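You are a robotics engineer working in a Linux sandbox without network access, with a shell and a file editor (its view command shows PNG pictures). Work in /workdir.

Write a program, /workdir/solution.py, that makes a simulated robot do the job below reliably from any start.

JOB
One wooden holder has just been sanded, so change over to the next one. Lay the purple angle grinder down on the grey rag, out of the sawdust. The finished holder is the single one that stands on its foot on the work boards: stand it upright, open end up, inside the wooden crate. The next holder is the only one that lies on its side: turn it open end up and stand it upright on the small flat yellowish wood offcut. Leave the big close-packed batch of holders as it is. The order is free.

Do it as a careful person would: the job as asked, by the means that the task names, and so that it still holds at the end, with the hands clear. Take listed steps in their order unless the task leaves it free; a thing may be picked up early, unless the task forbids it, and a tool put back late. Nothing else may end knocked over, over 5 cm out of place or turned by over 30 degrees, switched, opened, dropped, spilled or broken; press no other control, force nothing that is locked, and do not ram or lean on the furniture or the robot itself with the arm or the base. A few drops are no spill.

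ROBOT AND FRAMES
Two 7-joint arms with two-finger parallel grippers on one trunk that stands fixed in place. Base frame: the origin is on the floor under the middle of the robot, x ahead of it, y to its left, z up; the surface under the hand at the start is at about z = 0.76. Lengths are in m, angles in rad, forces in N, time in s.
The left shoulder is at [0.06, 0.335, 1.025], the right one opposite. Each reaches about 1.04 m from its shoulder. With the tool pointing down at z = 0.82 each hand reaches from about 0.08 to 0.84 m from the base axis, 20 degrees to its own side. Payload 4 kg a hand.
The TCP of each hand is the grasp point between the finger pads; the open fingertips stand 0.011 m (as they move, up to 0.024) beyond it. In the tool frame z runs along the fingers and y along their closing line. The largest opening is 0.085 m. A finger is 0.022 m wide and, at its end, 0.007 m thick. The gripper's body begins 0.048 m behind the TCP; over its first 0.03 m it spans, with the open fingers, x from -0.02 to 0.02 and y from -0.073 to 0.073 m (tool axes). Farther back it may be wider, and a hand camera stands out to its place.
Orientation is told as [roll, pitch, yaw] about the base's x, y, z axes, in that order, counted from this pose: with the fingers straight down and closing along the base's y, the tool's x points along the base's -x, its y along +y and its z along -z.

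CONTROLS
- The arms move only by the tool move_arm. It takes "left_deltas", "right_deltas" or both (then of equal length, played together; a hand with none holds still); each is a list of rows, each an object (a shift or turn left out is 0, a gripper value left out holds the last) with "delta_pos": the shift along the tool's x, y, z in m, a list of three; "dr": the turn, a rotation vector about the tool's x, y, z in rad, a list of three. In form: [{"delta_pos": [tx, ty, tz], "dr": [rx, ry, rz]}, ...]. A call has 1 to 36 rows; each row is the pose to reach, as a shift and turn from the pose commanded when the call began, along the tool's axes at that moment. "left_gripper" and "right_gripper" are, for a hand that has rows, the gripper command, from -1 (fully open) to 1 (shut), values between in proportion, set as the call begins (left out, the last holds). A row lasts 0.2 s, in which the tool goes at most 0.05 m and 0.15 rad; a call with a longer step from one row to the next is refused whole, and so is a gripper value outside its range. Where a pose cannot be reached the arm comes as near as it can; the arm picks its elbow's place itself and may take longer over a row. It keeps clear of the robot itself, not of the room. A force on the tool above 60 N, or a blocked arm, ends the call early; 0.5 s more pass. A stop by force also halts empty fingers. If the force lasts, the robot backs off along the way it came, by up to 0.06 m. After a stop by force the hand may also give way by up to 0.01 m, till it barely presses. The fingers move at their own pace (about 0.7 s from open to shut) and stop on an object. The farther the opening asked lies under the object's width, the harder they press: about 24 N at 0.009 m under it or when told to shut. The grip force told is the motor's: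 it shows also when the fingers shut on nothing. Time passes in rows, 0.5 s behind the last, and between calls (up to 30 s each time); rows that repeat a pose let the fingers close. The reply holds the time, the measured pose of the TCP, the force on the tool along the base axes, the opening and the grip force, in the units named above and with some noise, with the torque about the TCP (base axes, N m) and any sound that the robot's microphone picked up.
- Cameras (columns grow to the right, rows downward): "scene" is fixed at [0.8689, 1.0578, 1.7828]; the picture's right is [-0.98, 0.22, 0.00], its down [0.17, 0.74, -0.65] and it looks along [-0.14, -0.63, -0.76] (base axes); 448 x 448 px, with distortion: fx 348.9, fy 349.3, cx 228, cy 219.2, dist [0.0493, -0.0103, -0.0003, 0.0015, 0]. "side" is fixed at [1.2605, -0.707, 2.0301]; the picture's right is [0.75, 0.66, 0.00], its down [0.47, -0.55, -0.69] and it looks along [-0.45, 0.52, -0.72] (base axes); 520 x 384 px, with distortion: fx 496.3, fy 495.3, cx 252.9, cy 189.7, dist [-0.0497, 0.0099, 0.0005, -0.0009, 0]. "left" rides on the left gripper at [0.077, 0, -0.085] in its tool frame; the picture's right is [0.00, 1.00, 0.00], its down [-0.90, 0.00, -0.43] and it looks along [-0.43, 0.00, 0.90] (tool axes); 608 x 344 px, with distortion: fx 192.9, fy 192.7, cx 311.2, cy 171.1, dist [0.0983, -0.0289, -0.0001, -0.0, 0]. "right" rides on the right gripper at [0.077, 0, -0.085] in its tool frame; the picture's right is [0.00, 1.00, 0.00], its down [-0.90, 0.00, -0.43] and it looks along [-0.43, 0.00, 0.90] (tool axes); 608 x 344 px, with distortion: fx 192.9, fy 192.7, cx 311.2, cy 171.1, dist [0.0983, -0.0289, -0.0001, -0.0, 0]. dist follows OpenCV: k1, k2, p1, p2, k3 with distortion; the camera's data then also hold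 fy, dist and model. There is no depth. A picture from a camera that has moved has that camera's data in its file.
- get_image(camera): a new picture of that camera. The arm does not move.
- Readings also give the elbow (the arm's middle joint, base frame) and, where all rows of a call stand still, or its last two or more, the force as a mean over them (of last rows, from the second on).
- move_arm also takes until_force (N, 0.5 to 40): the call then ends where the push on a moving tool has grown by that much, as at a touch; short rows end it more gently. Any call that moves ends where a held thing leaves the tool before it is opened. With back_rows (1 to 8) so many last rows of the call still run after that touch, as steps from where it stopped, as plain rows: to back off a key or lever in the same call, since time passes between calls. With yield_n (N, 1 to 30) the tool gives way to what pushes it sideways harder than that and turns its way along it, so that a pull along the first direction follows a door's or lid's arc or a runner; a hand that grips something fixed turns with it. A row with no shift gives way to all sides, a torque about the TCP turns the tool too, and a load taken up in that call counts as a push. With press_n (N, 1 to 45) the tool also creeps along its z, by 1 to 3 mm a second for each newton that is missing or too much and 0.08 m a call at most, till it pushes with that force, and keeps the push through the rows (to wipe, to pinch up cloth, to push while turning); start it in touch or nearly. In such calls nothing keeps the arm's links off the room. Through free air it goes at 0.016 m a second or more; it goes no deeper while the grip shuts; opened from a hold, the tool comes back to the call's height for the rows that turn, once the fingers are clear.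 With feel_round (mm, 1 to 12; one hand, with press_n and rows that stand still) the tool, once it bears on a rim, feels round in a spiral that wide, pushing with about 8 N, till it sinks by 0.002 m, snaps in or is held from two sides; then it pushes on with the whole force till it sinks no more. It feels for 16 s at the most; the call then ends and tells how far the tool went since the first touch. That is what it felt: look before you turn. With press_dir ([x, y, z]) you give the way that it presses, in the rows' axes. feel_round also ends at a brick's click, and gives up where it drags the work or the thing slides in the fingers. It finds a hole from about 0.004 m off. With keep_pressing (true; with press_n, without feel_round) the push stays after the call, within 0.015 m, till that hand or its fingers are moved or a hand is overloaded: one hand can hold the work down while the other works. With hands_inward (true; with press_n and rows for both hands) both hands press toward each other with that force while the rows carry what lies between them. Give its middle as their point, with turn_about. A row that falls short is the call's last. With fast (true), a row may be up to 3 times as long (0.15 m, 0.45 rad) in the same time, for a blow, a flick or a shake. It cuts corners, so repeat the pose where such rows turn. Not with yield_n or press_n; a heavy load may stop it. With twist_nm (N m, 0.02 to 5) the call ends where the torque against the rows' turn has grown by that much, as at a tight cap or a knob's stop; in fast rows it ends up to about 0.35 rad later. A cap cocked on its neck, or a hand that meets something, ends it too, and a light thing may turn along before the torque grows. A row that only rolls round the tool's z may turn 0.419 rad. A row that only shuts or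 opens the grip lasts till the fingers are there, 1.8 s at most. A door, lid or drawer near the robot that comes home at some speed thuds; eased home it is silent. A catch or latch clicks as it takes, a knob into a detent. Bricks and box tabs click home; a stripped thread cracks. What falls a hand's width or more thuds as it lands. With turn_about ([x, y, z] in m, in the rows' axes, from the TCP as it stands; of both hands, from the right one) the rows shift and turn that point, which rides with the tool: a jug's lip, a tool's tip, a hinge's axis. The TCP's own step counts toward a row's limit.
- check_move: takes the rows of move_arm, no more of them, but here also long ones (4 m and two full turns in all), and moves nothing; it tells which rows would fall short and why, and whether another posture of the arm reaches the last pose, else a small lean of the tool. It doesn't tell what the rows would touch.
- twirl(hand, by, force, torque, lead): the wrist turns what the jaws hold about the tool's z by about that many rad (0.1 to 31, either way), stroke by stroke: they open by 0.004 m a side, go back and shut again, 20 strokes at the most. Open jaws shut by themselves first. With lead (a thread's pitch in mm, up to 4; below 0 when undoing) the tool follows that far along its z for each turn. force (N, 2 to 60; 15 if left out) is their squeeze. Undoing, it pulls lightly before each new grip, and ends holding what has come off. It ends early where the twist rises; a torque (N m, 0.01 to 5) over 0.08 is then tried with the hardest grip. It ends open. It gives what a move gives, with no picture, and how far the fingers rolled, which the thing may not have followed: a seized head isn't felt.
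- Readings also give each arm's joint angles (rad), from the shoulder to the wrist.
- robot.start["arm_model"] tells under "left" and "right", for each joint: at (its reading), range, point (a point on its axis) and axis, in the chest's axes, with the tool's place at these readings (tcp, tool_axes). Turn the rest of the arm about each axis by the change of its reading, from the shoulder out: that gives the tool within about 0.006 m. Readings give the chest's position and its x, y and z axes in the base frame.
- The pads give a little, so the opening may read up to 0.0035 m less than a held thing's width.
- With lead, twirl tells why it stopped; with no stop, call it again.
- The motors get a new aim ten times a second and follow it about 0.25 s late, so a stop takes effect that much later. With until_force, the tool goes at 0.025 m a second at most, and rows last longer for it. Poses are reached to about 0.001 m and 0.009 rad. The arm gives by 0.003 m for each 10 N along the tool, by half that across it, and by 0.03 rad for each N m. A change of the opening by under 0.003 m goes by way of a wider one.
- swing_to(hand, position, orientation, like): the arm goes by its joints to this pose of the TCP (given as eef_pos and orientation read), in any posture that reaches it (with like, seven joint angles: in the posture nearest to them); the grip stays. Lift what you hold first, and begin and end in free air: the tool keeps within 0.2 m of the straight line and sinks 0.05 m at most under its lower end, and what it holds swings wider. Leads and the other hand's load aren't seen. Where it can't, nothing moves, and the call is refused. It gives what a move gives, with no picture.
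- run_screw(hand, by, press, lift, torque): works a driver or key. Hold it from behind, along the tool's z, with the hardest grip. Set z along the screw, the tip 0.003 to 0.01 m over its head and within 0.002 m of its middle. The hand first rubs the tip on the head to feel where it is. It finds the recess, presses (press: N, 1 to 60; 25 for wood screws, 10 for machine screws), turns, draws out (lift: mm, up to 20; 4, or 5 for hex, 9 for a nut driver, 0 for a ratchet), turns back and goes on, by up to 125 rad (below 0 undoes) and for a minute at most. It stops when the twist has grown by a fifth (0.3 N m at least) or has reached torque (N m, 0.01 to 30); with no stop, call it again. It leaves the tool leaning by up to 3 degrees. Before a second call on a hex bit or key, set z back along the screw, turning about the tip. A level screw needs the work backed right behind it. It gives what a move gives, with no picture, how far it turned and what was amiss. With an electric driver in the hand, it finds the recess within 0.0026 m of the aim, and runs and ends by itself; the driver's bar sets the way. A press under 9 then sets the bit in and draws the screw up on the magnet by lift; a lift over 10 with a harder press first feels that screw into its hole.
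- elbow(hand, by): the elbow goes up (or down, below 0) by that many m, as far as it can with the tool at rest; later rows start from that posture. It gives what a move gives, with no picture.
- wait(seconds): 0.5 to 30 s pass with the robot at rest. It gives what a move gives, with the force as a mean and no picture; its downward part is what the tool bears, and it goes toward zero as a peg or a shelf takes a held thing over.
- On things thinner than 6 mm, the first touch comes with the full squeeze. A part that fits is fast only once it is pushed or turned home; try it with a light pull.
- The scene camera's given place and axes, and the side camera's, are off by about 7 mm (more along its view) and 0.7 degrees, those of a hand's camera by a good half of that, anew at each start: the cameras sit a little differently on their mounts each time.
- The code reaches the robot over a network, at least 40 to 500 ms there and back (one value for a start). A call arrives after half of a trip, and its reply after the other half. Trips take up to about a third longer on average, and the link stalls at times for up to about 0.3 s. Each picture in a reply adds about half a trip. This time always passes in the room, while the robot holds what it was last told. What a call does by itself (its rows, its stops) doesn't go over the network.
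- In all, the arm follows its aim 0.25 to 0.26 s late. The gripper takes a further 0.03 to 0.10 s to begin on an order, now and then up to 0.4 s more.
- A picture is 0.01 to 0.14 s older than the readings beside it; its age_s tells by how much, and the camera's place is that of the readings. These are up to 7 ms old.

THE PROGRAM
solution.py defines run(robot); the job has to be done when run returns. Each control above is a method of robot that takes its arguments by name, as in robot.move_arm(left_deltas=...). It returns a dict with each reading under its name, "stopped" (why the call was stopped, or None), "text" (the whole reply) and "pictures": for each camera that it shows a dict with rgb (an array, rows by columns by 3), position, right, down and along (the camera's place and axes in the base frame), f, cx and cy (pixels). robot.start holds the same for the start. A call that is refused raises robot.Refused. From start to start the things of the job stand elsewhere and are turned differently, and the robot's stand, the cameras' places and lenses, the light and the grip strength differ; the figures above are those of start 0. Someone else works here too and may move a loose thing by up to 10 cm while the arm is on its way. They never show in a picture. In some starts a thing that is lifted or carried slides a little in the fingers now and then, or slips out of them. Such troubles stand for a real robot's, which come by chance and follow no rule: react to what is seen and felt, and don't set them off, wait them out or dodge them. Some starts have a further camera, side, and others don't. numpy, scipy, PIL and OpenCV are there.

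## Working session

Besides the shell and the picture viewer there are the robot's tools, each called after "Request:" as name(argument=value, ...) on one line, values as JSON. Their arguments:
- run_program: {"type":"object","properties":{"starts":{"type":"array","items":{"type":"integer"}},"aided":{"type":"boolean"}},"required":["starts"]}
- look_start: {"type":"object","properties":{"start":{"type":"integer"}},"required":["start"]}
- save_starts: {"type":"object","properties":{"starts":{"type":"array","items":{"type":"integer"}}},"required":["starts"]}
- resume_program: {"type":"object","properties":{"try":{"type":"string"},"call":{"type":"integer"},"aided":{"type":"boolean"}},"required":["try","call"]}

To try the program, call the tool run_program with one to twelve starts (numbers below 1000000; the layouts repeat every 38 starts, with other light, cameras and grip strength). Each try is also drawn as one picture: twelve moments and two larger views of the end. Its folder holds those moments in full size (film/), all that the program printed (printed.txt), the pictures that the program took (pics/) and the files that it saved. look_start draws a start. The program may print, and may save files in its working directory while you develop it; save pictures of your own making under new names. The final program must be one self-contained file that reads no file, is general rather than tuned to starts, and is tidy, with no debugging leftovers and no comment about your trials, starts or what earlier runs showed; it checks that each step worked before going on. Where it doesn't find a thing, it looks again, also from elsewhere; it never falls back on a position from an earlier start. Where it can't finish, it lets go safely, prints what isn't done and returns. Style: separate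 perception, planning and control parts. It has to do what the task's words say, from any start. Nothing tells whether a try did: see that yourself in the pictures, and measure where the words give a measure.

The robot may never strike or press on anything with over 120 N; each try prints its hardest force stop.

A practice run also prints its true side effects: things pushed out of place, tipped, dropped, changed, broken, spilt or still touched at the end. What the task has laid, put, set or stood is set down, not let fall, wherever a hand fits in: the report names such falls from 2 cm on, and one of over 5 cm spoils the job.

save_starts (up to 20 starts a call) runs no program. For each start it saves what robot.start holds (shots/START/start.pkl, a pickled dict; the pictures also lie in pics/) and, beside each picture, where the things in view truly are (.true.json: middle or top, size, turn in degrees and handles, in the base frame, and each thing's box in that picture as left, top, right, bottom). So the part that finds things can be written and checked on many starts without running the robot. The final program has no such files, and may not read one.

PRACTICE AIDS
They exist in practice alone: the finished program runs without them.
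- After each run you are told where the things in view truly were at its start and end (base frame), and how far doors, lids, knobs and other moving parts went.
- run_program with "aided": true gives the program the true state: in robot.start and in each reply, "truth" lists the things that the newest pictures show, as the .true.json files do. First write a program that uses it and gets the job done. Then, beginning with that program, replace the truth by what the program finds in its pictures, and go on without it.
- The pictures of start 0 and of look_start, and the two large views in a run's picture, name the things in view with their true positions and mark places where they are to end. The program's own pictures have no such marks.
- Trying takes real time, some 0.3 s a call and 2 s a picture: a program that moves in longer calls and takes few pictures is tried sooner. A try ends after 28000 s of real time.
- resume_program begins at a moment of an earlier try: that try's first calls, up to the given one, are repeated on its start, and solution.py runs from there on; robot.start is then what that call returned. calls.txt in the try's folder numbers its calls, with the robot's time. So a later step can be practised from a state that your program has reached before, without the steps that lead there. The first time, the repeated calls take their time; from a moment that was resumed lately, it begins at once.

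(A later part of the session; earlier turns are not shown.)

View /workdir/dev/m.png

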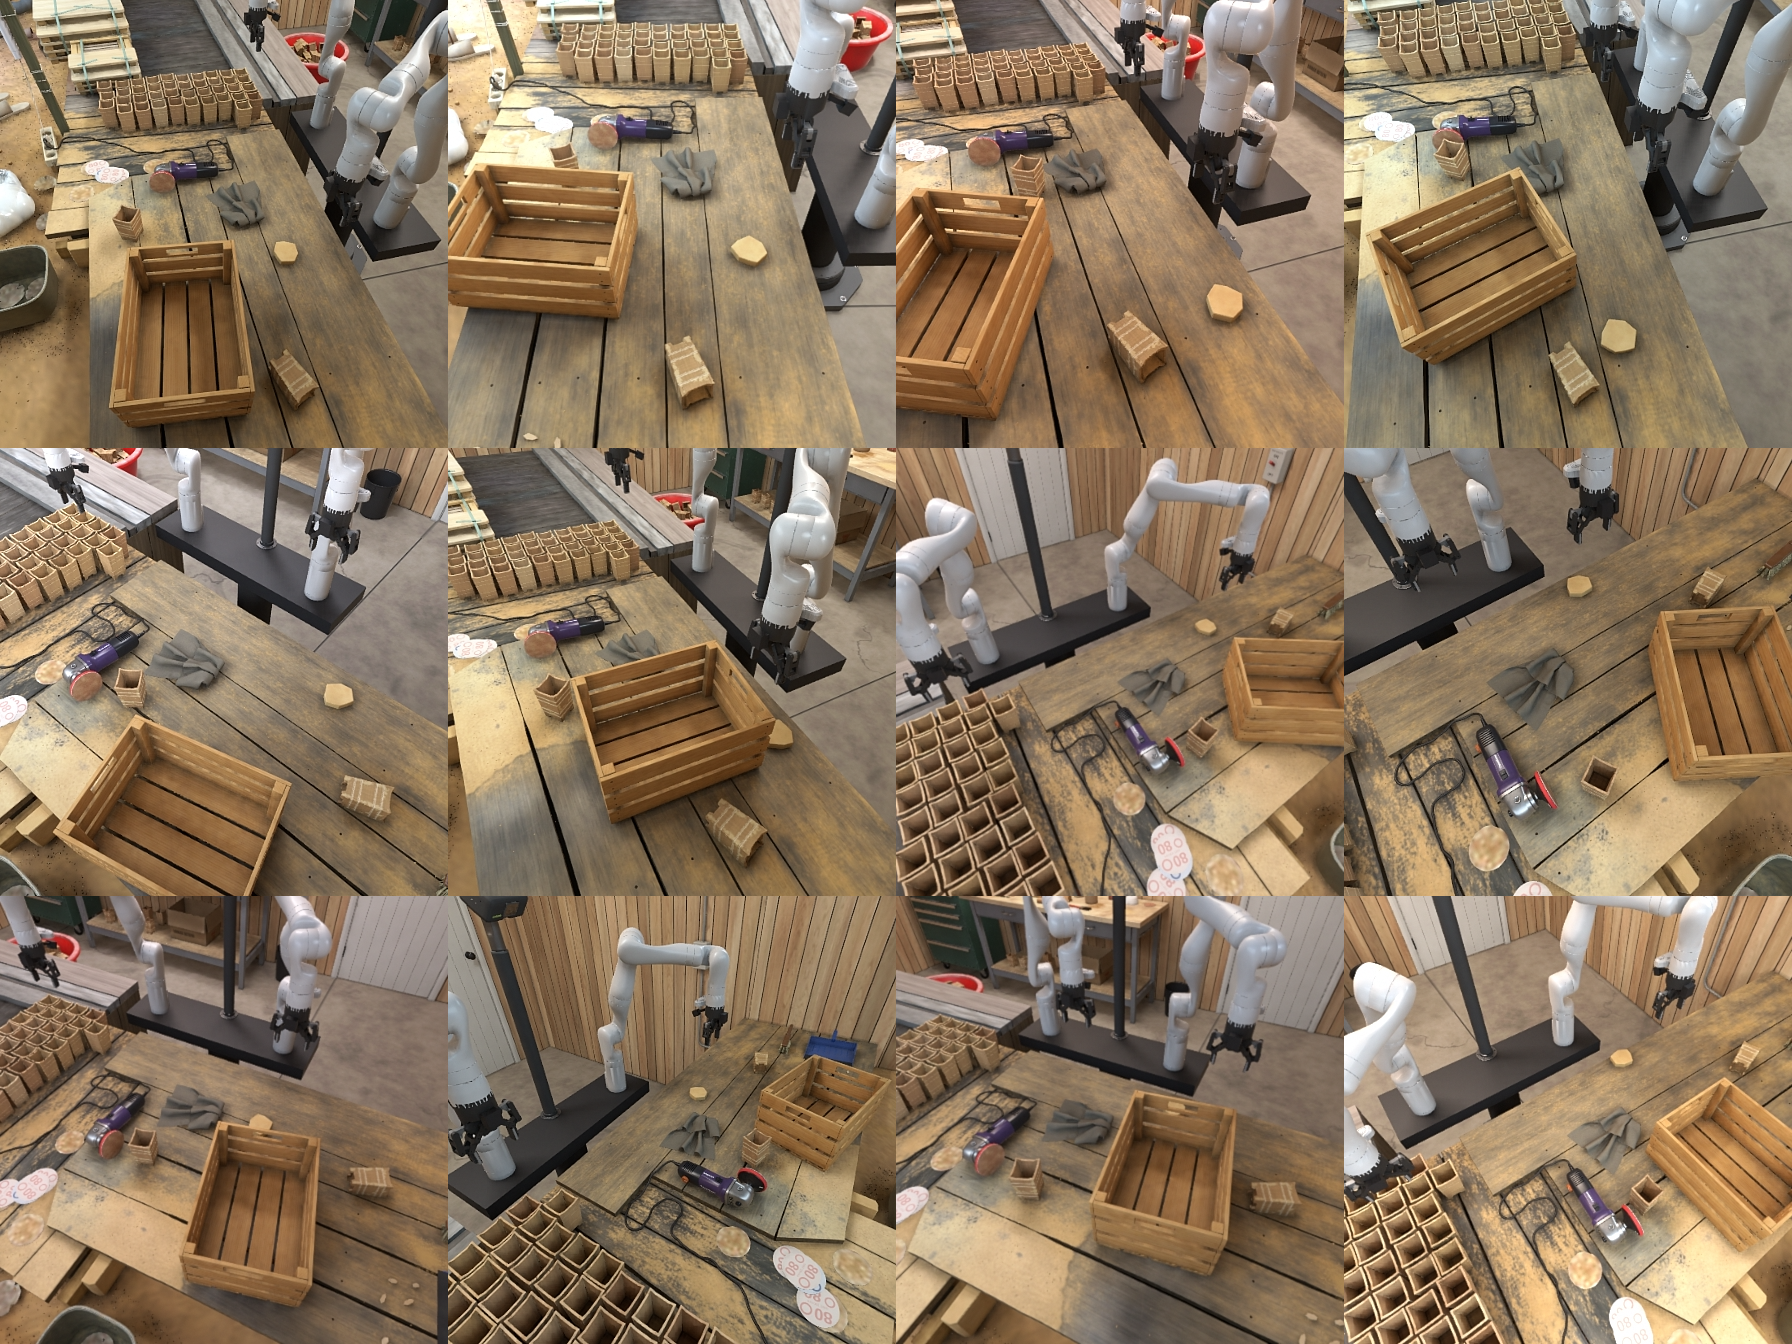

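```bash
cd /workdir; cat > solution.py <<'E'
import numpy as np, pickle, time
from scipy.spatial.transform import Rotation as Rot
R0=np.diag([-1.,1,-1])
def toolR(head,tilt,flip=True):
    h=np.radians(head);t=np.radians(tilt)
    f=np.array([np.cos(h),np.sin(h),0]);u=np.array([0,0,1.])
    z=np.sin(t)*f-np.cos(t)*u; x=np.cos(t)*f+np.sin(t)*u
    if not flip:x=-x
    return np.column_stack([x,np.cross(z,x),z])
def rpy(R): return Rot.from_matrix(R@R0.T).as_euler('xyz').tolist()
def run(robot):
    shots=[]
    def look(hand,p,head,tilt,like=None):
        R=toolR(head,tilt)
        try:
            r=robot.swing_to(hand=hand,position=list(p),orientation=rpy(R),like=like or [0,0.3,0,1.4,0,1.3,0])
        except robot.Refused as e:
            print('refused',p,head,tilt,e);return
        print(p,head,tilt,np.round(rpy(R),3),r[hand+'_eef_pos'],r[hand+'_orientation'],r[hand+'_joint angles'],r['time_s'],r['stopped'])
        r=robot.get_image(camera=hand)
        shots.append(r)
    r=robot.move_arm(left_deltas=[{'delta_pos':[0,0,-0.04*i]} for i in (1,2,3)])
    print(r['text'],list(r['pictures']),list(r))
    r=robot.check_move(left_deltas=[{'delta_pos':[-0.1*i,0,0]} for i in range(1,8)])
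    print(r)
    look('left',(0.6,0.5,1.25),0,45)
    look('left',(0.6,0.2,1.25),-10,45)
    look('left',(0.5,0.7,1.25),40,40)
    look('left',(0.55,0.75,1.0),40,30)
    look('left',(0.58,0.78,0.92),40,30)
    look('left',(0.5,0.85,0.92),0,40)
    look('left',(0.45,0.9,0.92),-45,45)
    look('left',(0.47,0.43,1.1),0,25)
    look('left',(0.47,0.43,0.9),0,25)
    look('left',(0.55,0.19,0.95),0,25)
    look('left',(0.72,-0.04,0.97),-10,30)
    look('left',(0.72,0.03,0.92),-60,40)
    look('left',(0.9,0.22,1.0),-10,55)
    look('left',(0.94,0.22,0.93),-10,65)
    look('left',(0.8,0.3,1.15),0,55)
    look('left',(0.82,0.62,1.15),20,55)
    look('left',(0.62,0.55,1.1),10,60)
    look('right',(0.72,-0.12,0.95),50,40)
    print(shots[-1]['text'])
    pickle.dump(shots,open('shots.pkl','wb'))
E
```

```text
(no output)
```

Request:
run_program(starts=[0], aided=true)

```text
start 0: the program ran to its end; ended at 83 s after 37 calls; force stops 0; side effects: none; picture: runs/003_start0/film.png
truly, at the start (base frame, m): angle grinder middle [0.764, -0.038, 0.816], turned -4.0 degrees; grey rag middle [0.6, 0.189, 0.795]; rough wooden holder middle [1.019, 0.22, 0.841], turned -29.0 degrees; crate top [0.883, 0.653, 0.794], turned 83.0 degrees; rough wooden holder middle [0.635, 0.82, 0.814], turned -160.0 degrees; wood offcut middle [0.509, 0.427, 0.793], turned -111.0 degrees; sanded wooden holder middle [0.381, -0.44, 0.819], turned -89.0 degrees; sanded wooden holder middle [0.453, -0.454, 0.819], turned 91.0 degrees; sanded wooden holder middle [0.453, -0.374, 0.819], turned 179.0 degrees; sanded wooden holder middle [0.384, -0.526, 0.819], turned 0.0 degrees; sanded wooden holder middle [0.456, -0.535, 0.819], turned 0.0 degrees; sanded wooden holder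 middle [0.529, -0.461, 0.819], turned -180.0 degrees; sanded wooden holder middle [0.388, -0.607, 0.819], turned -90.0 degrees; sanded wooden holder middle [0.533, -0.537, 0.819], turned -90.0 degrees; sanded wooden holder middle [0.461, -0.613, 0.819], turned -91.0 degrees; sanded wooden holder middle [0.605, -0.452, 0.819], turned -90.0 degrees
truly, at the end (base frame, m): angle grinder middle [0.764, -0.038, 0.816], turned -4.0 degrees; grey rag middle [0.6, 0.189, 0.795]; rough wooden holder middle [1.019, 0.22, 0.841], turned -29.0 degrees; crate top [0.883, 0.653, 0.794], turned 83.0 degrees; rough wooden holder middle [0.635, 0.82, 0.814], turned -160.0 degrees; wood offcut middle [0.509, 0.427, 0.793], turned -111.0 degrees; grinder switch middle [0.798, -0.046, 0.85], slid to -0.0 (shut 0.0, open 0.012); speed dial middle [0.689, -0.068, 0.807], turned to 90.0 degrees (shut 0.0, open 180.0); spindle lock button middle [0.88, -0.077, 0.819], slid to -0.0 (shut 0.0, open 0.004); sanding pad middle [0.885, 0.017, 0.831], turned to -0.0 degrees (shut 0.0, open 360.0); mounted sanding disc middle [0.885, 0.028, 0.832], turned -4.0 degrees; worn sanding disc middle [0.907, -0.162, 0.761], turned -90.0 degrees; grinder cord middle [0.894, -0.269, 0.77]; sanded wooden holder middle [0.687, -0.456, 0.819], turned -90.0 degrees; wooden crate middle [0.883, 0.653, 0.887], turned 83.0 degrees; sanded wooden holder middle [0.605, -0.452, 0.819], turned -90.0 degrees
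truly, parts that move: speed dial turns from 0 (shut) to 180 (open) degrees: 90 at the start, 90 to 90 on the way, 90 at the end; grinder switch slides from 0 (shut) to 12 (open) mm: -0 at the start, -0 to -0 on the way, -0 at the end; sanding pad turns from 0 (shut) to 360 (open) degrees: -0 at the start, -0 to -0 on the way, -0 at the end; spindle lock button slides from 0 (shut) to 4 (open) mm: -0 at the start, -0 to -0 on the way, -0 at the end
0.6, 0.1996, 1.2498] [-0.003, 0.784, 2.965] [0.145, 0.063, -0.141, 1.433, 0.113, 0.869, -0.145] 15.4 None
(0.5, 0.7, 1.25) 40 40 [ 0.     0.698 -2.443] [0.4994, 0.7004, 1.2496] [0.007, 0.695, -2.442] [-0.401, 0.155, 0.386, 1.274, -0.122, 1.031, 0.091] 18.3 None
(0.55, 0.75, 1.0) 40 30 [ 0.     0.524 -2.443] [0.5501, 0.7505, 0.9995] [0.002, 0.524, -2.438] [-0.393, 0.531, 0.511, 1.492, -0.463, 0.689, 0.363] 20.8 None
(0.58, 0.78, 0.92) 40 30 [ 0.     0.524 -2.443] [0.5801, 0.7806, 0.9198] [-0.001, 0.52, -2.449] [-0.412, 0.723, 0.543, 1.449, -0.695, 0.606, 0.543] 22.9 None
(0.5, 0.85, 0.92) 0 40 [0.    0.698 3.142] [0.4992, 0.8498, 0.92] [0.002, 0.698, 3.14] [-1.377, 0.86, -0.468, 1.286, -0.396, 0.763, 1.37] 27.0 None
refused (0.45, 0.9, 0.92) -45 45 it found no way there; nothing moved
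(0.47, 0.43, 1.1) 0 25 [0.    0.436 3.142] [0.4696, 0.4301, 1.1001] [-0.004, 0.438, 3.136] [-0.241, -0.031, 0.105, 1.81, -0.171, 0.955, 0.421] 31.9 None
(0.47, 0.43, 0.9) 0 25 [0.    0.436 3.142] [0.4695, 0.4298, 0.8999] [-0.002, 0.438, 3.142] [-0.222, 0.255, 0.15, 2.246, -0.695, 0.291, 0.993] 35.4 None
(0.55, 0.19, 0.95) 0 25 [0.    0.436 3.142] [0.5498, 0.19, 0.9497] [0.003, 0.438, -3.141] [0.251, 0.337, -0.148, 1.895, 0.41, 0.536, -0.696] 41.8 None
(0.72, -0.04, 0.97) -10 30 [0.    0.524 2.967] [0.7198, -0.0403, 0.9699] [-0.002, 0.518, 2.971] [0.562, 0.826, -0.075, 0.977, 0.344, 0.887, -0.586] 45.5 None
(0.72, 0.03, 0.92) -60 40 [0.    0.698 2.094] [0.7201, 0.0299, 0.9196] [0.005, 0.698, 2.1] [-0.159, 0.96, -0.808, 1.272, 0.246, 0.571, 0.665] 50.6 None
(0.9, 0.22, 1.0) -10 55 [0.    0.96  2.967] [0.9001, 0.2196, 0.9998] [0.004, 0.96, 2.965] [0.23, 0.829, 0.251, 1.189, -0.916, 0.258, 0.815] 55.4 None
(0.94, 0.22, 0.93) -10 65 [0.    1.134 2.967] [0.9402, 0.2196, 0.9301] [-0.002, 1.131, 2.97] [0.023, 1.018, -0.166, 1.201, -0.033, -0.197, 0.185] 59.6 None
(0.8, 0.3, 1.15) 0 55 [0.    0.96  3.142] [0.7992, 0.2995, 1.1504] [-0.007, 0.963, 3.135] [0.508, 0.504, 0.733, 1.393, -0.768, 0.459, 0.527] 63.4 None
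(0.82, 0.62, 1.15) 20 55 [ 0.     0.96  -2.793] [0.8199, 0.6204, 1.1502] [-0.003, 0.962, -2.798] [-0.112, 0.658, 0.543, 1.075, -0.688, 0.569, 0.452] 66.6 None
(0.62, 0.55, 1.1) 10 60 [-0.     1.047 -2.967] [0.6196, 0.5501, 1.0999] [0.0, 1.044, -2.965] [-1.292, 0.356, -0.976, 1.955, -0.082, -0.038, 0.419] 71.8 None
(0.72, -0.12, 0.95) 50 40 [ 0.     0.698 -2.269] [0.7194, -0.1198, 0.9496] [-0.002, 0.693, -2.276] [-0.307, 0.829, -0.785, 1.412, 0.206, 0.515, 0.59] 82.9 None
taken
```

```bash
cd /workdir; ls runs/003_start0 runs/003_start0/pics | head -70 | tr '\n' ' '; head -32 runs/003_start0/printed.txt | cut -c1-900; head -5 runs/003_start0/calls.txt | cut -c1-200
python3 - <<'E'
import pickle,cv2,numpy as np
S=pickle.load(open('/workdir/runs/003_start0/shots.pkl','rb'))
print(len(S),list(S[0]))
ims=[list(s['pictures'].values())[0]['rgb'][...,::-1] for s in S]
cv2.imwrite('/workdir/dev/m.png',np.vstack([np.hstack(ims[i*3:i*3+3]) for i in range(3)]))
ims=ims[9:]+[ims[0]*0]
cv2.imwrite('/workdir/dev/m2.png',np.vstack([np.hstack(ims[i*3:i*3+3]) for i in range(3)]))
E
```

```text
runs/003_start0: calls.txt film film.png pics printed.txt shots.pkl solution.py  runs/003_start0/pics: 000_left.json 000_left.png 000_right.json 000_right.png 000_scene.json 000_scene.png 000_side.json 000_side.png 005_left.json 005_left.png 007_left.json 007_left.png 010_left.json 010_left.png 012_left.json 012_left.png 014_left.json 014_left.png 017_left.json 017_left.png 020_left.json 020_left.png 023_left.json 023_left.png 026_left.json 026_left.png 028_left.json 028_left.png 031_left.json 031_left.png 033_left.json 033_left.png 036_left.json 036_left.png 038_left.json 038_left.png 041_left.json 041_left.png 044_left.json 044_left.png 047_right.json 047_right.png time_s: 1.4
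left_eef_pos: [0.423, 0.4965, 1.1888]
left_orientation: [0.002, -0.002, 0.0]
left_force: [0.7, -0.1, -0.4]
left_ft_torque: [-0.01, 0.02, 0.02]
left_width: 0.0849
left_grip_force: 0.1
left_joint angles: [-0.021, 0.227, 0.576, 1.168, -0.126, 1.777, -2.583]
left_elbow: [0.1589, 0.3399, 1.4347]
right_eef_pos: [0.3934, -0.4354, 1.1188]
right_orientation: [0.0, 0.0, 0.0]
right_force: [0.1, -0.6, 0.3]
right_ft_torque: [0.0, 0.03, -0.02]
right_width: 0.0852
right_grip_force: 0.1
right_joint angles: [0.452, 0.091, 0.855, 1.559, -0.068, 1.524, -2.738]
right_elbow: [0.1028, -0.3194, 1.4427]
left joints allow a turn about the tool's z of: [5.76, -0.524]
chest position: [0.0001, 0.0, 1.0249]
chest axes: [[1.0, 0.0, 0.0], [0.0, 1.0, 0.0], [0.0, 0.0, 1.0]] [] ['stopped', 'text', 'time_s', 'left_eef_pos', 'left_orientation', 'left_force', 'left_ft_torque', 'left_width', 'left_grip_force', 'left_joint angles', 'left_elbow', 'right_eef_pos', 'right_orientation', 'right_force', 'right_ft_torque', 'right_width', 'right_grip_force', 'right_joint angles', 'right_elbow', "left joints allow a turn about the tool's z of", 'chest position', 'chest axes', 'truth', 'pictures']
{'stopped': None, 'text': 'left hand would fall short: row 2, 3, 4, 5, 6, 7 (row 2: joint 6 at its end (1 is at the shoulder); short by 0.041 m and 0.0 rad; no clear posture reaches the last pose from here)', 'left hand would fall short': 'row 2, 3, 4, 5, 6, 7 (row 2: joint 6 at its end (1 is at the shoulder); short by 0.041 m and 0.0 rad; no clear posture reaches the last pose from here)', 'truth': [{'name': 'angle grinder', 'centre': [0.764, -0.038, 0.816], 'size': [0.291, 0.072, 0.077], 'yaw': -4.0, 'tilt': 97, 'foot_top_z': [0.767, 0.865]}, {'name': 'grey rag', 'centre': [0.6, 0.189, 0.795], 'corners': [[0.725, 0.086, 0.783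], [0.636, 0.28, 0.808], [0.539, 0.269, 0.812], [0.511, 0.043, 0.784]], 'top_z': 0.827}, {'name': 'rough wooden holder', 'centre': [1.019, 0.22, 0.841], 'size': [0.07, 0.07, 0.118], 'yaw': -29.0, 'tilt': 0, 'foot_top_z': [0.782, 0.9]}, {'name': 'crate', 'top': [0.8
(0.6, 0.5, 1.25) 0 45 [0.    0.785 3.142] [0.6004, 0.4996, 1.2499] [0.007, 0.787, -3.138] [-0.546, 0.122, -0.063, 1.367, -0.407, 0.97, 0.597] 11.8 None
(0.6, 0.2, 1.25) -10 45 [0.    0.785 2.967] [0.6, 0.1996, 1.2498] [-0.003, 0.784, 2.965] [0.145, 0.063, -0.141, 1.433, 0.113, 0.869, -0.145] 15.4 None
(0.5, 0.7, 1.25) 40 40 [ 0.     0.698 -2.443] [0.4994, 0.7004, 1.2496] [0.007, 0.695, -2.442] [-0.401, 0.155, 0.386, 1.274, -0.122, 1.031, 0.091] 18.3 None
(0.55, 0.75, 1.0) 40 30 [ 0.     0.524 -2.443] [0.5501, 0.7505, 0.9995] [0.002, 0.524, -2.438] [-0.393, 0.531, 0.511, 1.492, -0.463, 0.689, 0.363] 20.8 None
(0.58, 0.78, 0.92) 40 30 [ 0.     0.524 -2.443] [0.5801, 0.7806, 0.9198] [-0.001, 0.52, -2.449] [-0.412, 0.723, 0.543, 1.449, -0.695, 0.606, 0.543] 22.9 None
(0.5, 0.85, 0.92) 0 40 [0.    0.698 3.142] [0.4992, 0.8498, 0.92] [0.002, 0.698, 3.14] [-1.377, 0.86, -0.468, 1.286, -0.396, 0.763, 1.37] 27.0 None
refused (0.45, 0.9, 0.92) -45 45 it found no way there; nothing moved
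(0.47, 0.43, 1.1) 0 25 [0.    0.436 3.142] [0.4696, 0.4301, 1.1001] [-0.004, 0.438, 3.136] [-0.241, -0.031, 0.105, 1.81, -0.171, 0.955, 0.421] 31.9 None
(0.47, 0.43, 0.9) 0 25 [0.    0.436 3.142] [0.4695, 0.4298, 0.8999] [-0.002, 0.438, 3.142] [-0.222, 0.255, 0.15, 2.246, -0.695, 0.291, 0.993] 35.4 None
(0.55, 0.19, 0.95) 0 25 [0.    0.436 3.142] [0.5498, 0.19, 0.9497] [0.003, 0.438, -3.141] [0.251, 0.337, -0.148, 1.895, 0.41, 0.536, -0.696] 41.8 None
(0.72, -0.04, 0.97) -10 30 [0.    0.524 2.967] [0.7198, -0.0403, 0.9699] [-0.002, 0.518, 2.971] [0.562, 0.826, -0.075, 0.977, 0.344, 0.887, -0.586] 45.5 None
1 1.4 s move_arm
2 1.6 s check_move
3 11.8 s swing_to
4 12.2 s get_image
5 15.4 s swing_to
17 ['stopped', 'text', 'taken', 'truth', 'pictures']
```

View /workdir/dev/m.png

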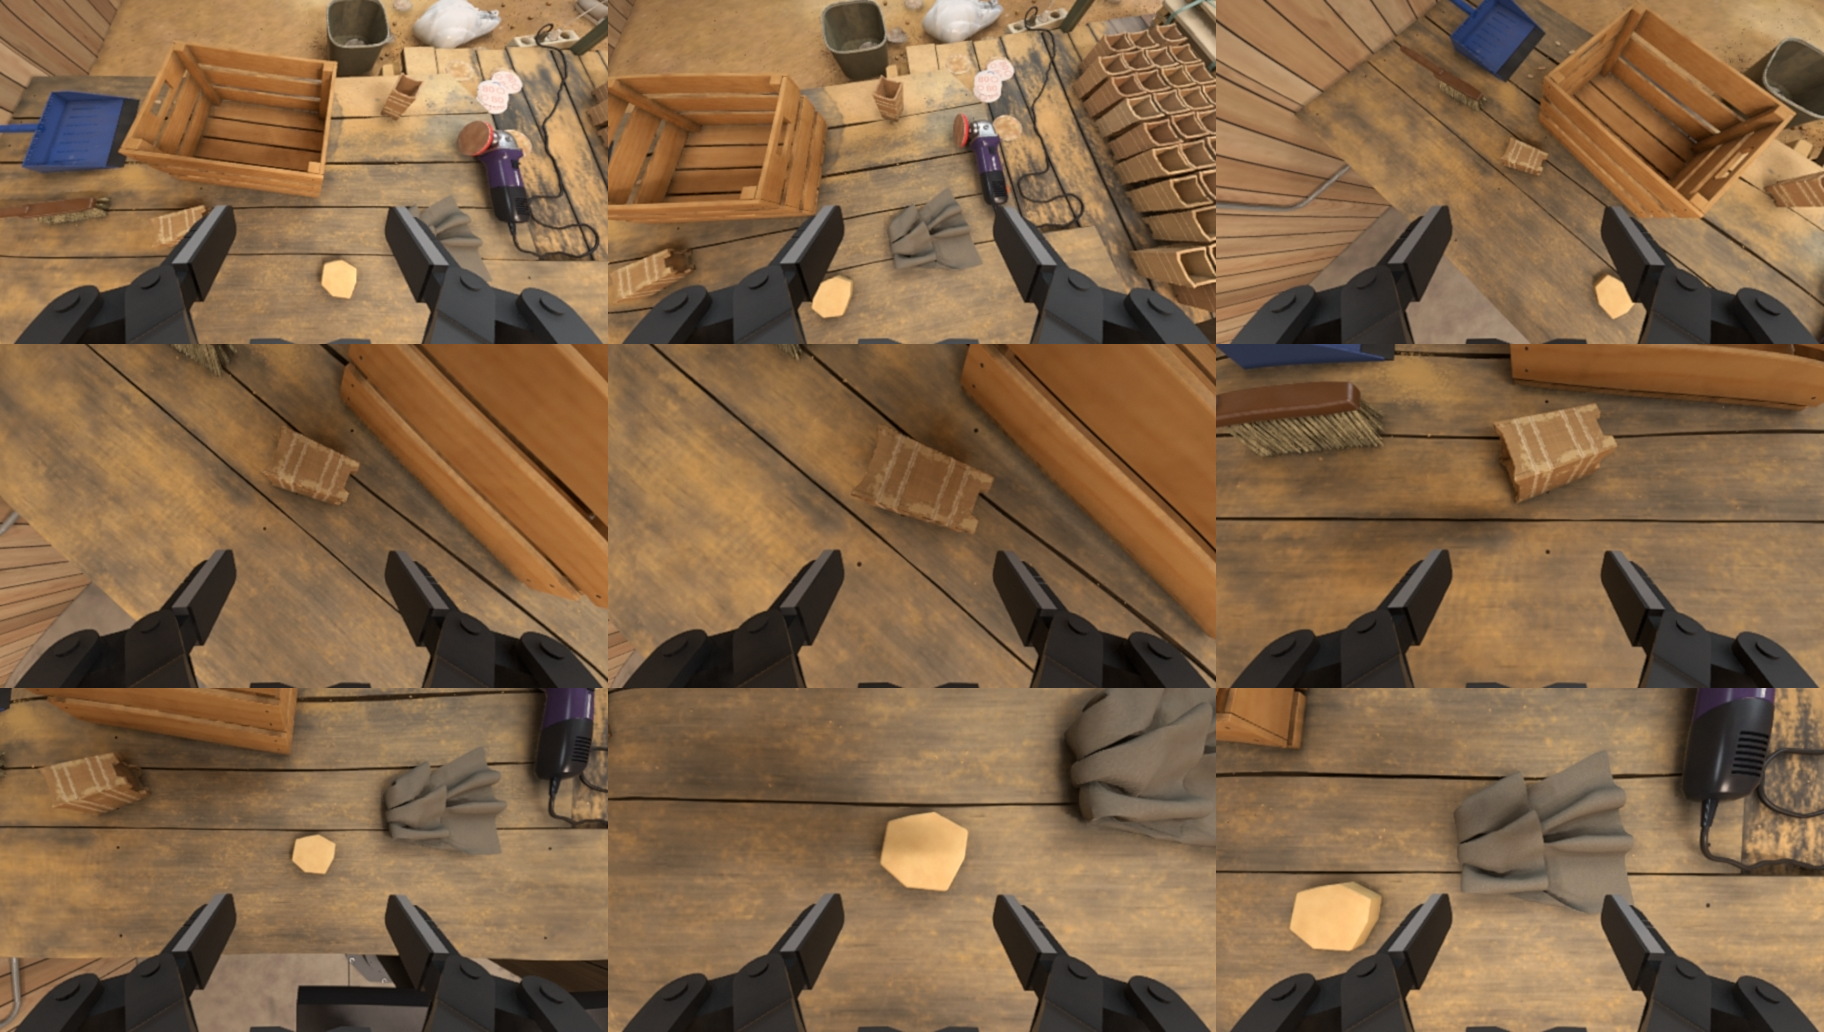

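View /workdir/dev/m2.png

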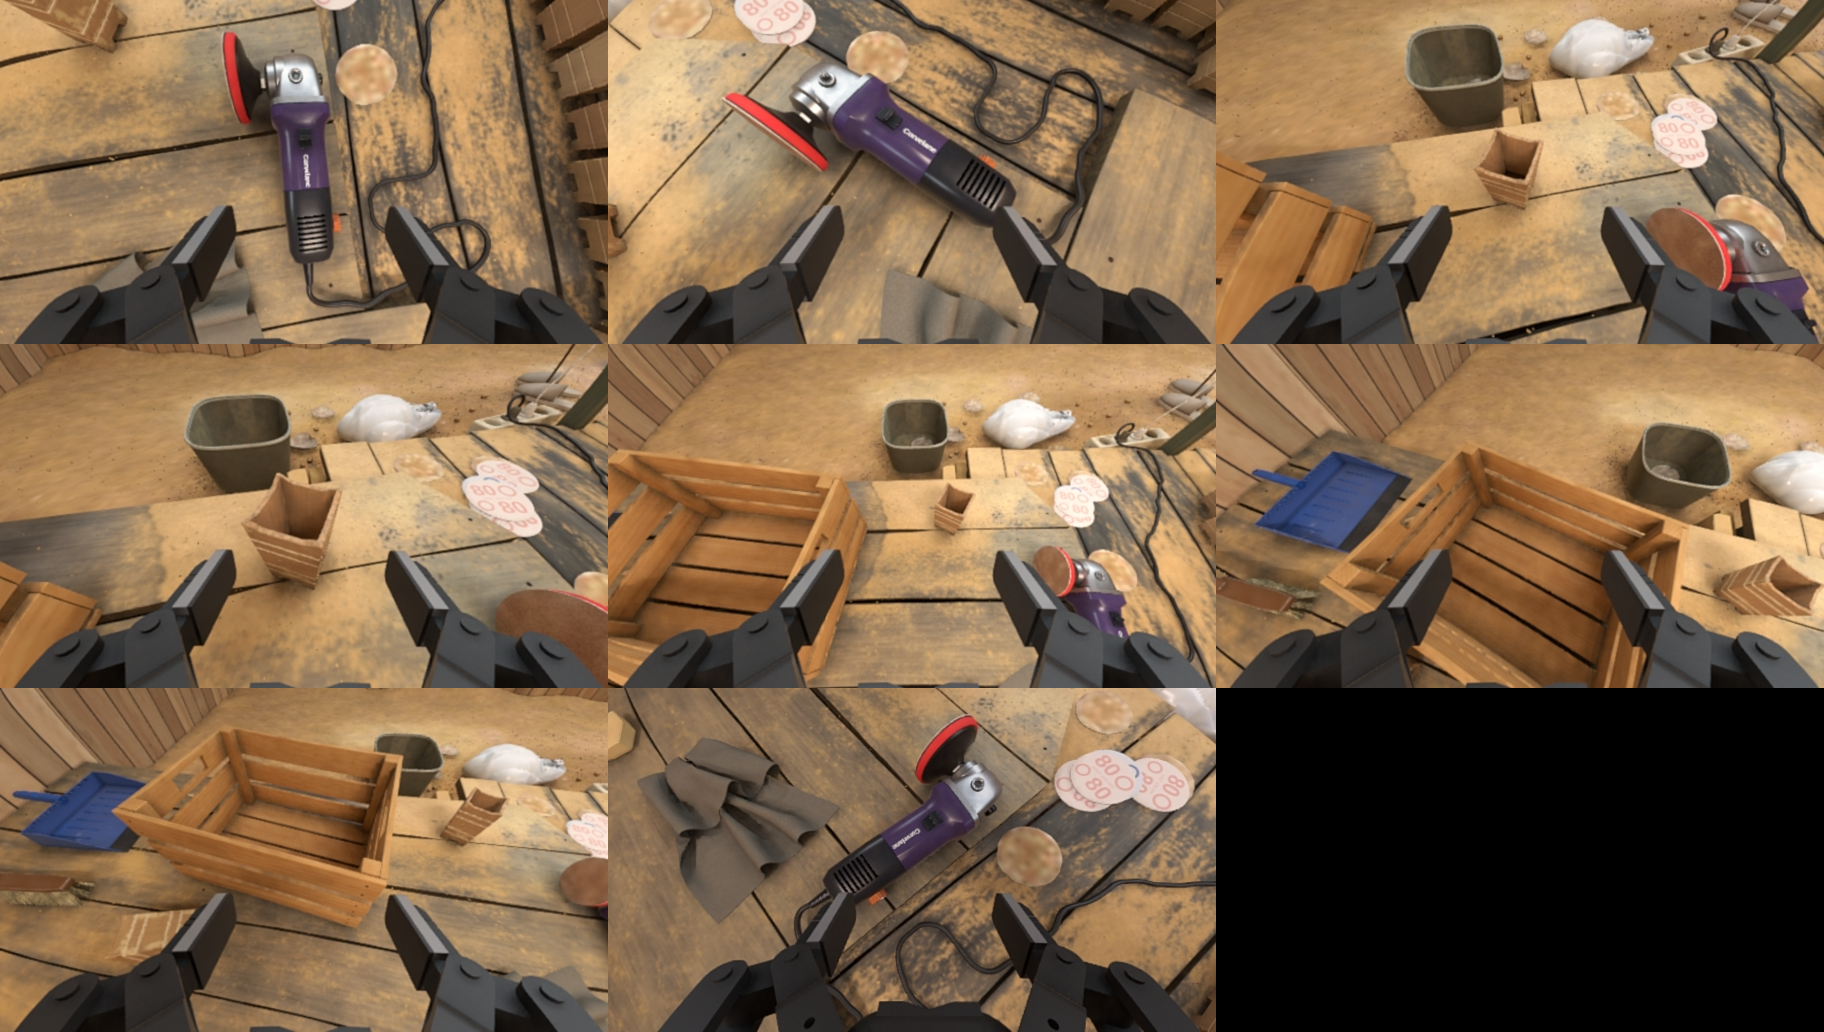

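```bash
cd /workdir; python3 - <<'E'
import pickle,cv2,numpy as np
S=pickle.load(open('/workdir/runs/003_start0/shots.pkl','rb'))
ims=[list(s['pictures'].values())[0]['rgb'][...,::-1] for s in S]
def crop(i,x,y,w=80):
    return cv2.resize(ims[i][max(y-w,0):max(y-w,0)+2*w,max(x-w,0):max(x-w,0)+2*w],(480,480),interpolation=cv2.INTER_CUBIC)
cv2.imwrite('/workdir/dev/m.png',np.vstack([np.hstack([crop(4,315,135),crop(5,340,105),crop(6,95,95)]),np.hstack([crop(12,293,185),crop(11,293,165,60),crop(9,70,30)])]))
E
```

```text
(no output)
```

View /workdir/dev/m.png

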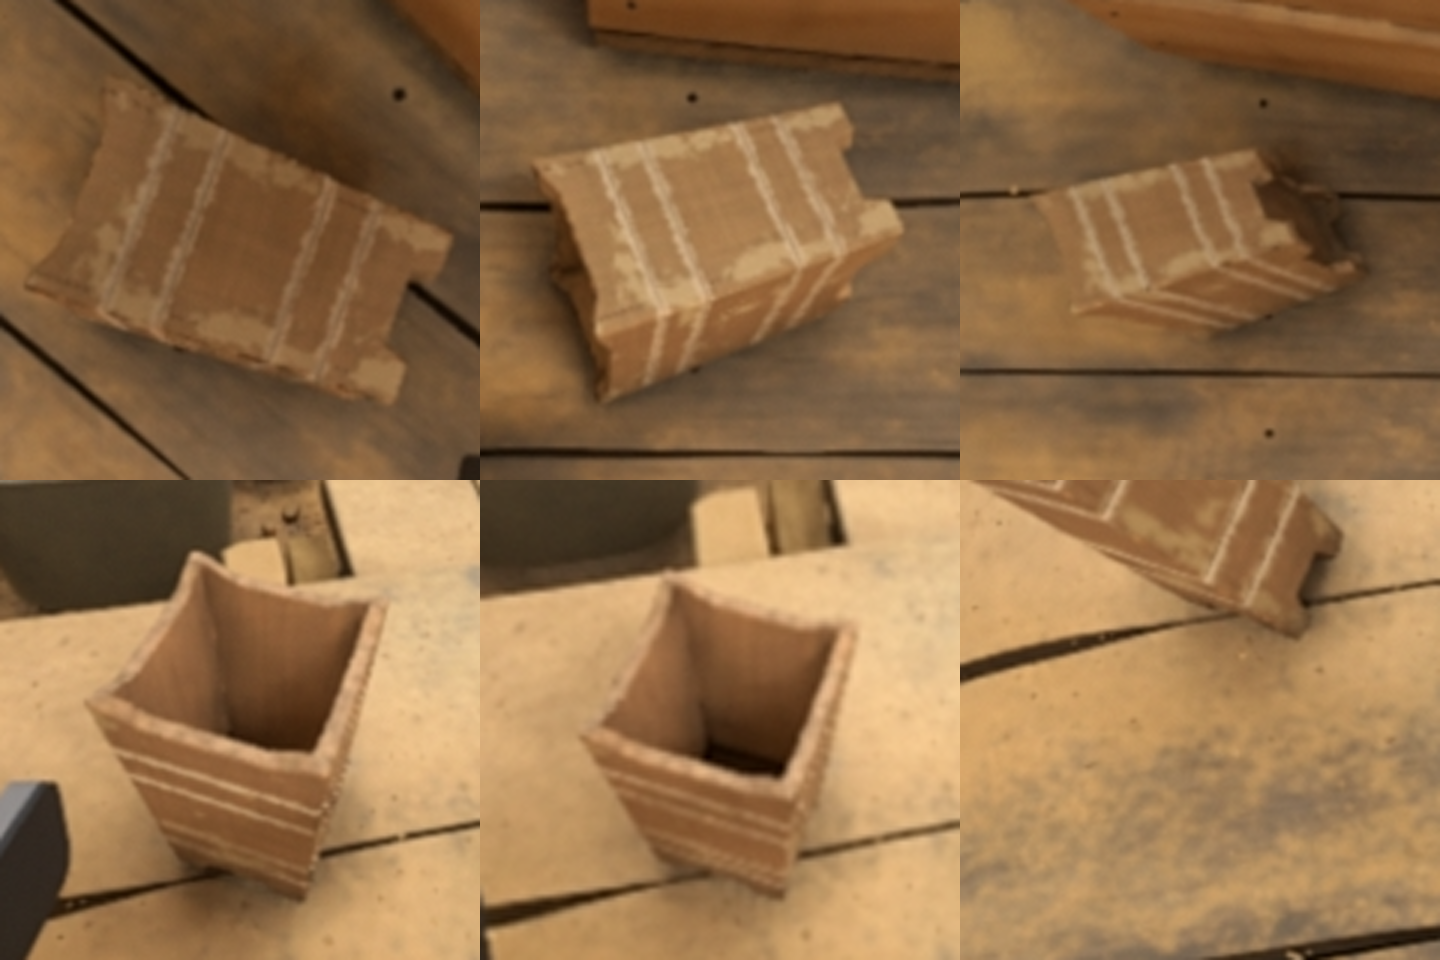

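```bash
cd /workdir; cat > dev/cam.py <<'E'
import numpy as np, cv2, pickle
from scipy.spatial.transform import Rotation as Rot
def proj(c,P):
    Q=(np.asarray(P)-c['position'])@np.array([c['right'],c['down'],c['along']]).T
    x=Q[...,0]/Q[...,2];y=Q[...,1]/Q[...,2];k1,k2,p1,p2,k3=c['dist'];r=x*x+y*y
    g=1+k1*r+k2*r*r
    return np.stack([c['f']*(x*g+2*p1*x*y+p2*(r+2*x*x))+c['cx'],c['fy']*(y*g+p1*(r+2*y*y)+2*p2*x*y)+c['cy']],-1)
def rect(c,o,u,v,ru,rv,step):
    a=np.arange(ru[0],ru[1],step);b=np.arange(rv[1],rv[0],-step)
    P=np.array(o)+a[None,:,None]*np.array(u)+b[:,None,None]*np.array(v)
    m=proj(c,P).astype(np.float32)
    im=cv2.remap(np.ascontiguousarray(c['rgb'][...,::-1]),m[...,0],m[...,1],cv2.INTER_CUBIC)
    return im
def grid(im,ru,rv,step,g):
    for x in np.arange(np.ceil(ru[0]/g)*g,ru[1],g):
        px=int(round((x-ru[0])/step)); im[::4,px:px+1]=(255,255,0); cv2.putText(im,f'{x*1000:.0f}',(px+1,10),0,0.35,(0,255,255))
    for y in np.arange(np.ceil(rv[0]/g)*g,rv[1],g):
        py=int(round((rv[1]-y)/step)); im[py:py+1,::4]=(255,255,0); cv2.putText(im,f'{y*1000:.0f}',(1,py-1),0,0.35,(0,255,255))
    return im
E
python3 - <<'E'
import sys; sys.path.insert(0,'/workdir/dev')
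from cam import *
S=[list(s['pictures'].values())[0] for s in pickle.load(open('/workdir/runs/003_start0/shots.pkl','rb'))]
Z=np.array([0,0,1.])
y=np.radians(-160); ex=np.array([np.cos(y),np.sin(y),0]); a=np.cross(ex,Z); print(a)
t=np.radians(3); ax=a*np.cos(t)+Z*np.sin(t); up=-a*np.sin(t)+Z*np.cos(t)
fa=ax*np.cos(t)+up*np.sin(t)
o=np.array([0.635,0.82,0.814])+up*0.032
r=((-0.08,0.08),(-0.055,0.055),0.0003)
A=[grid(rect(S[i],o,fa,np.cross(Z,a),*r),*r,0.02) for i in (4,5,3)]
y=np.radians(83); ex=np.array([np.cos(y),np.sin(y),0]); ey=np.cross(Z,ex)
r=((-0.23,0.23),(-0.18,0.18),0.46/534)
B=[grid(rect(S[i],[0.883,0.653,0.992],ex,ey,*r),*r,0.05)[:,:534] for i in (0,)]
r=((-0.23,0.23),(-0.06,0.30),0.46/534)
B+=[grid(rect(S[15],np.array([0.883,0.653,0.782])+ey*0.15,ex,Z,*r),*r,0.05)[:,:534]]
B+=[grid(rect(S[1],np.array([0.883,0.653,0.782])-ex*0.2,ey,Z,*r),*r,0.05)[:,:534]]
cv2.imwrite('/workdir/dev/m.png',np.vstack([np.hstack(A)[:,:1602],np.hstack([b[:417] for b in B])]))
E
```

```text
[-0.34202014  0.93969262  0.        ]
```

View /workdir/dev/m.png

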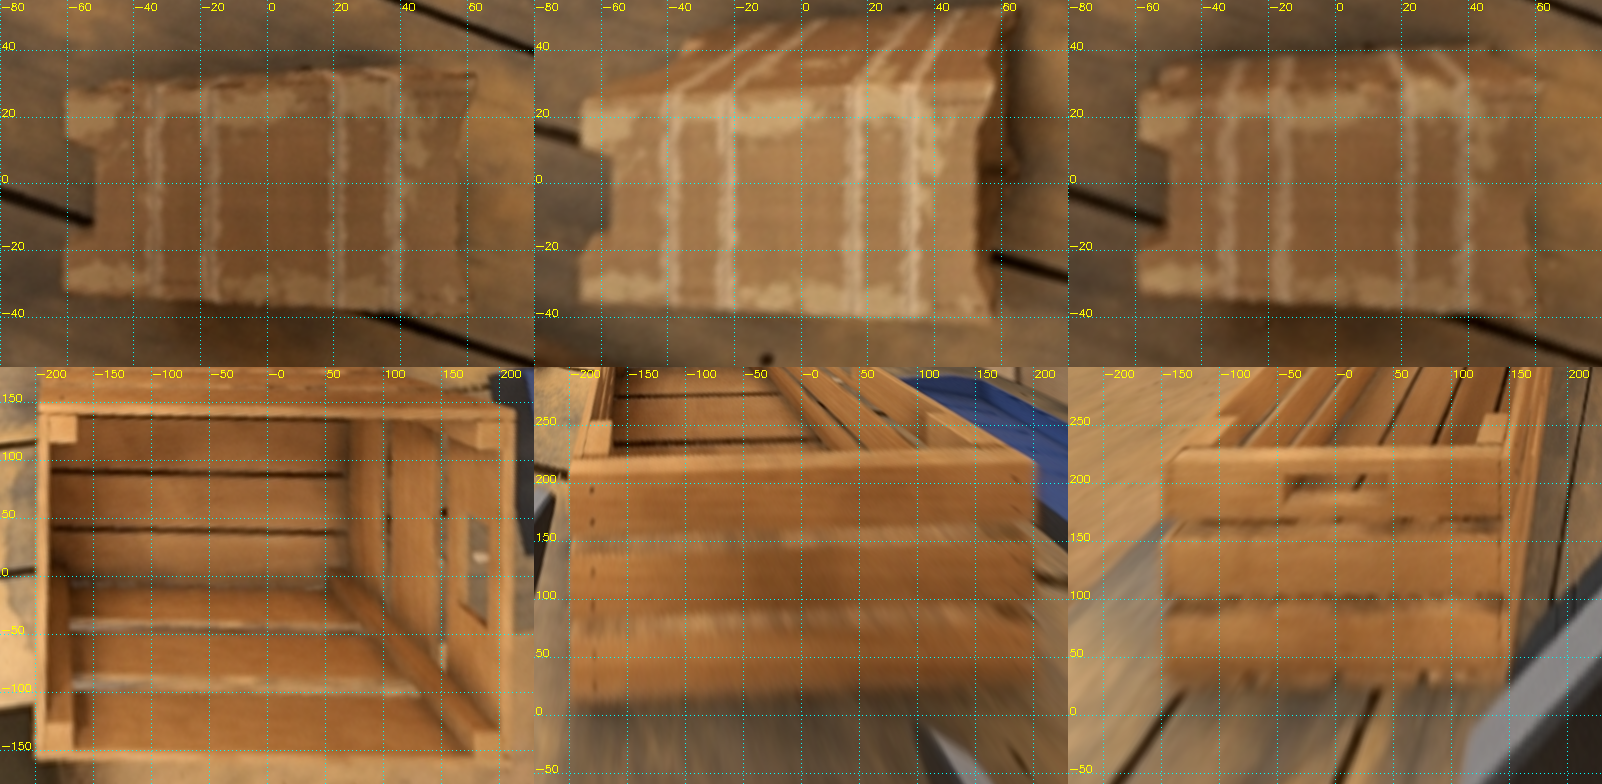

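```bash
cd /workdir; ls runs/003_start0/film; python3 - <<'E'
import sys; sys.path.insert(0,'/workdir/dev')
from cam import *
out=[]
for s,c,h in [(5,'scene','left'),(2,'scene','left'),(0,'scene','left'),(10,'scene','left'),(7,'scene','right'),(6,'scene','right')]:
    d=pickle.load(open(f'/workdir/shots/{s}/start.pkl','rb'))
    C=d['pictures'][c]; p=np.array(d[h+'_eef_pos'])
    v=p+[0,0,0.1]-C['position']; u=np.array([1.,0,0]) if abs(v[1])>abs(v[0]) else np.array([0,1.,0])
    r=((-0.14,0.14),(-0.04,0.36),0.001)
    out.append(grid(rect(C,p,u,[0,0,1],*r),*r,0.05)[:400,:280])
cv2.imwrite('/workdir/dev/m.png',np.hstack(out))
E
```

```text
00_0s.png
01_12s.png
02_18s.png
03_27s.png
04_33s.png
05_42s.png
06_51s.png
07_60s.png
08_67s.png
09_72s.png
10_83s.png
11_83s.png
```

View /workdir/dev/m.png

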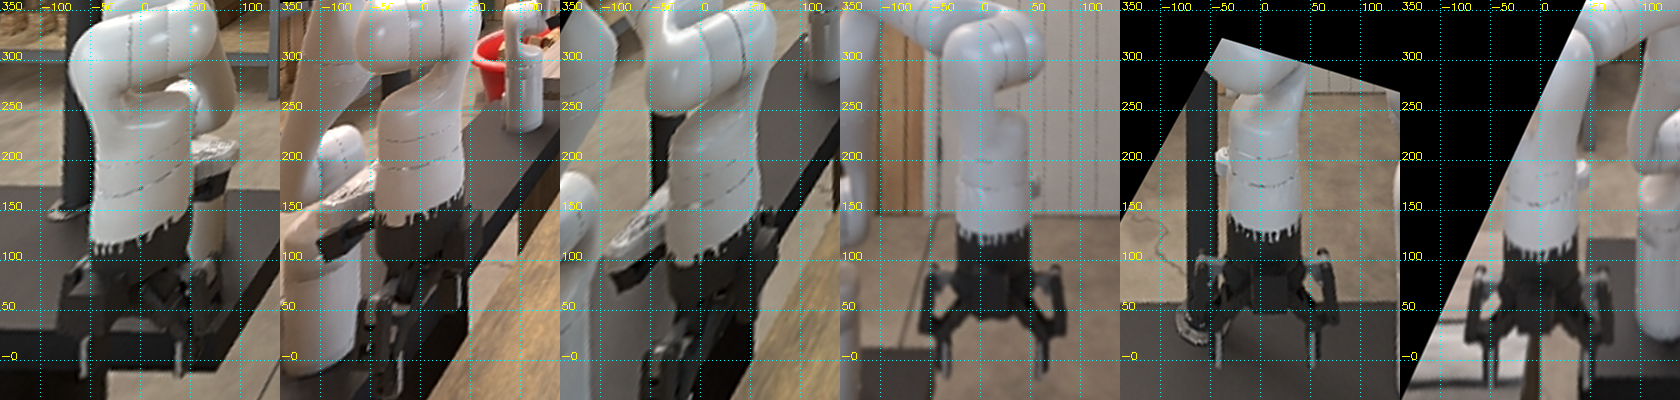

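```bash
mkdir -p /workdir/src && cd /workdir && cat > dev/collect.py <<'E'
import numpy as np, pickle
from scipy.spatial.transform import Rotation as Rot
R0=np.diag([-1.,1,-1])
def toolR(head,tilt,roll=0):
    h=np.radians(head);t=np.radians(tilt)
    f=np.array([np.cos(h),np.sin(h),0]);u=np.array([0,0,1.])
    z=np.sin(t)*f-np.cos(t)*u; x=np.cos(t)*f+np.sin(t)*u
    return np.column_stack([x,np.cross(z,x),z])@Rot.from_euler('z',roll,degrees=True).as_matrix()
def rpy(R): return Rot.from_matrix(R@R0.T).as_euler('xyz').tolist()
def like(side,p,R):
    s=1 if side=='left' else -1
    d=np.array(p)-0.3095*R[:,2]-[0.06,0.335*s,1.025]
    n=np.linalg.norm(d);h=np.arctan2(d[1],d[0]);a,b=0.4208,0.3143
    q4=np.pi-np.arccos(np.clip((a*a+b*b-n*n)/(2*a*b),-1,1))
    q2=np.arccos(d[2]/n)-np.arccos(np.clip((a*a+n*n-b*b)/(2*a*n),-1,1))
    M=Rot.from_euler('ZY',[h,q2+q4]).inv()*Rot.from_matrix(R@np.diag([-1.,-1,1]))
    e=M.as_euler('ZYZ'); e2=(e*[1,-1,1]+[np.pi,0,np.pi]+np.pi)%(2*np.pi)-np.pi
    e=min(e,e2,key=lambda e:abs(e[0])+abs(e[2]))
    return [-s*h,q2,0,q4,s*e[0],e[1],s*e[2]]
def run(robot):
    shots=[]
    def look(hand,p,head,tilt,roll=0):
        R=toolR(head,tilt,roll); L=[float(x) for x in like(hand,p,R)]
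        try: r=robot.swing_to(hand=hand,position=list(p),orientation=rpy(R),like=L)
        except robot.Refused as e:
            print('refused',p,head,tilt,e);return
        g=robot.get_image(camera=hand)
        shots.append(dict(hand=hand,pic=g['pictures'][hand],pos=r[hand+'_eef_pos'],ori=r[hand+'_orientation'],truth=g['truth']))
        if robot.start['left_eef_pos'][0]==0.4237: print(np.round(L,2),r[hand+'_joint angles'])
    s=robot.start
    rows=lambda h:[{'delta_pos':[0,0,-(1.18-s[h+'_eef_pos'][2])*i/5]} for i in range(1,6)]
    robot.move_arm(left_deltas=rows('left'),right_deltas=rows('right'))
    look('right',(0.45,-0.35,1.2),10,35)
    look('left',(0.42,0.50,1.12),-40,20)
    look('left',(0.40,0.65,1.12),40,20)
    look('left',(0.55,0.85,1.12),20,35)
    look('left',(0.72,0.65,1.20),10,50)
    look('left',(0.72,0.35,1.20),35,45)
    look('left',(0.82,0.22,1.12),-10,50)
    look('left',(0.70,-0.02,1.10),-5,40,-30)
    look('left',(0.52,0.18,1.12),-50,25)
    pickle.dump(dict(start={k:v for k,v in s.items()},shots=shots),open('shots.pkl','wb'))
E
cp dev/collect.py solution.py
```

```text
(no output)
```

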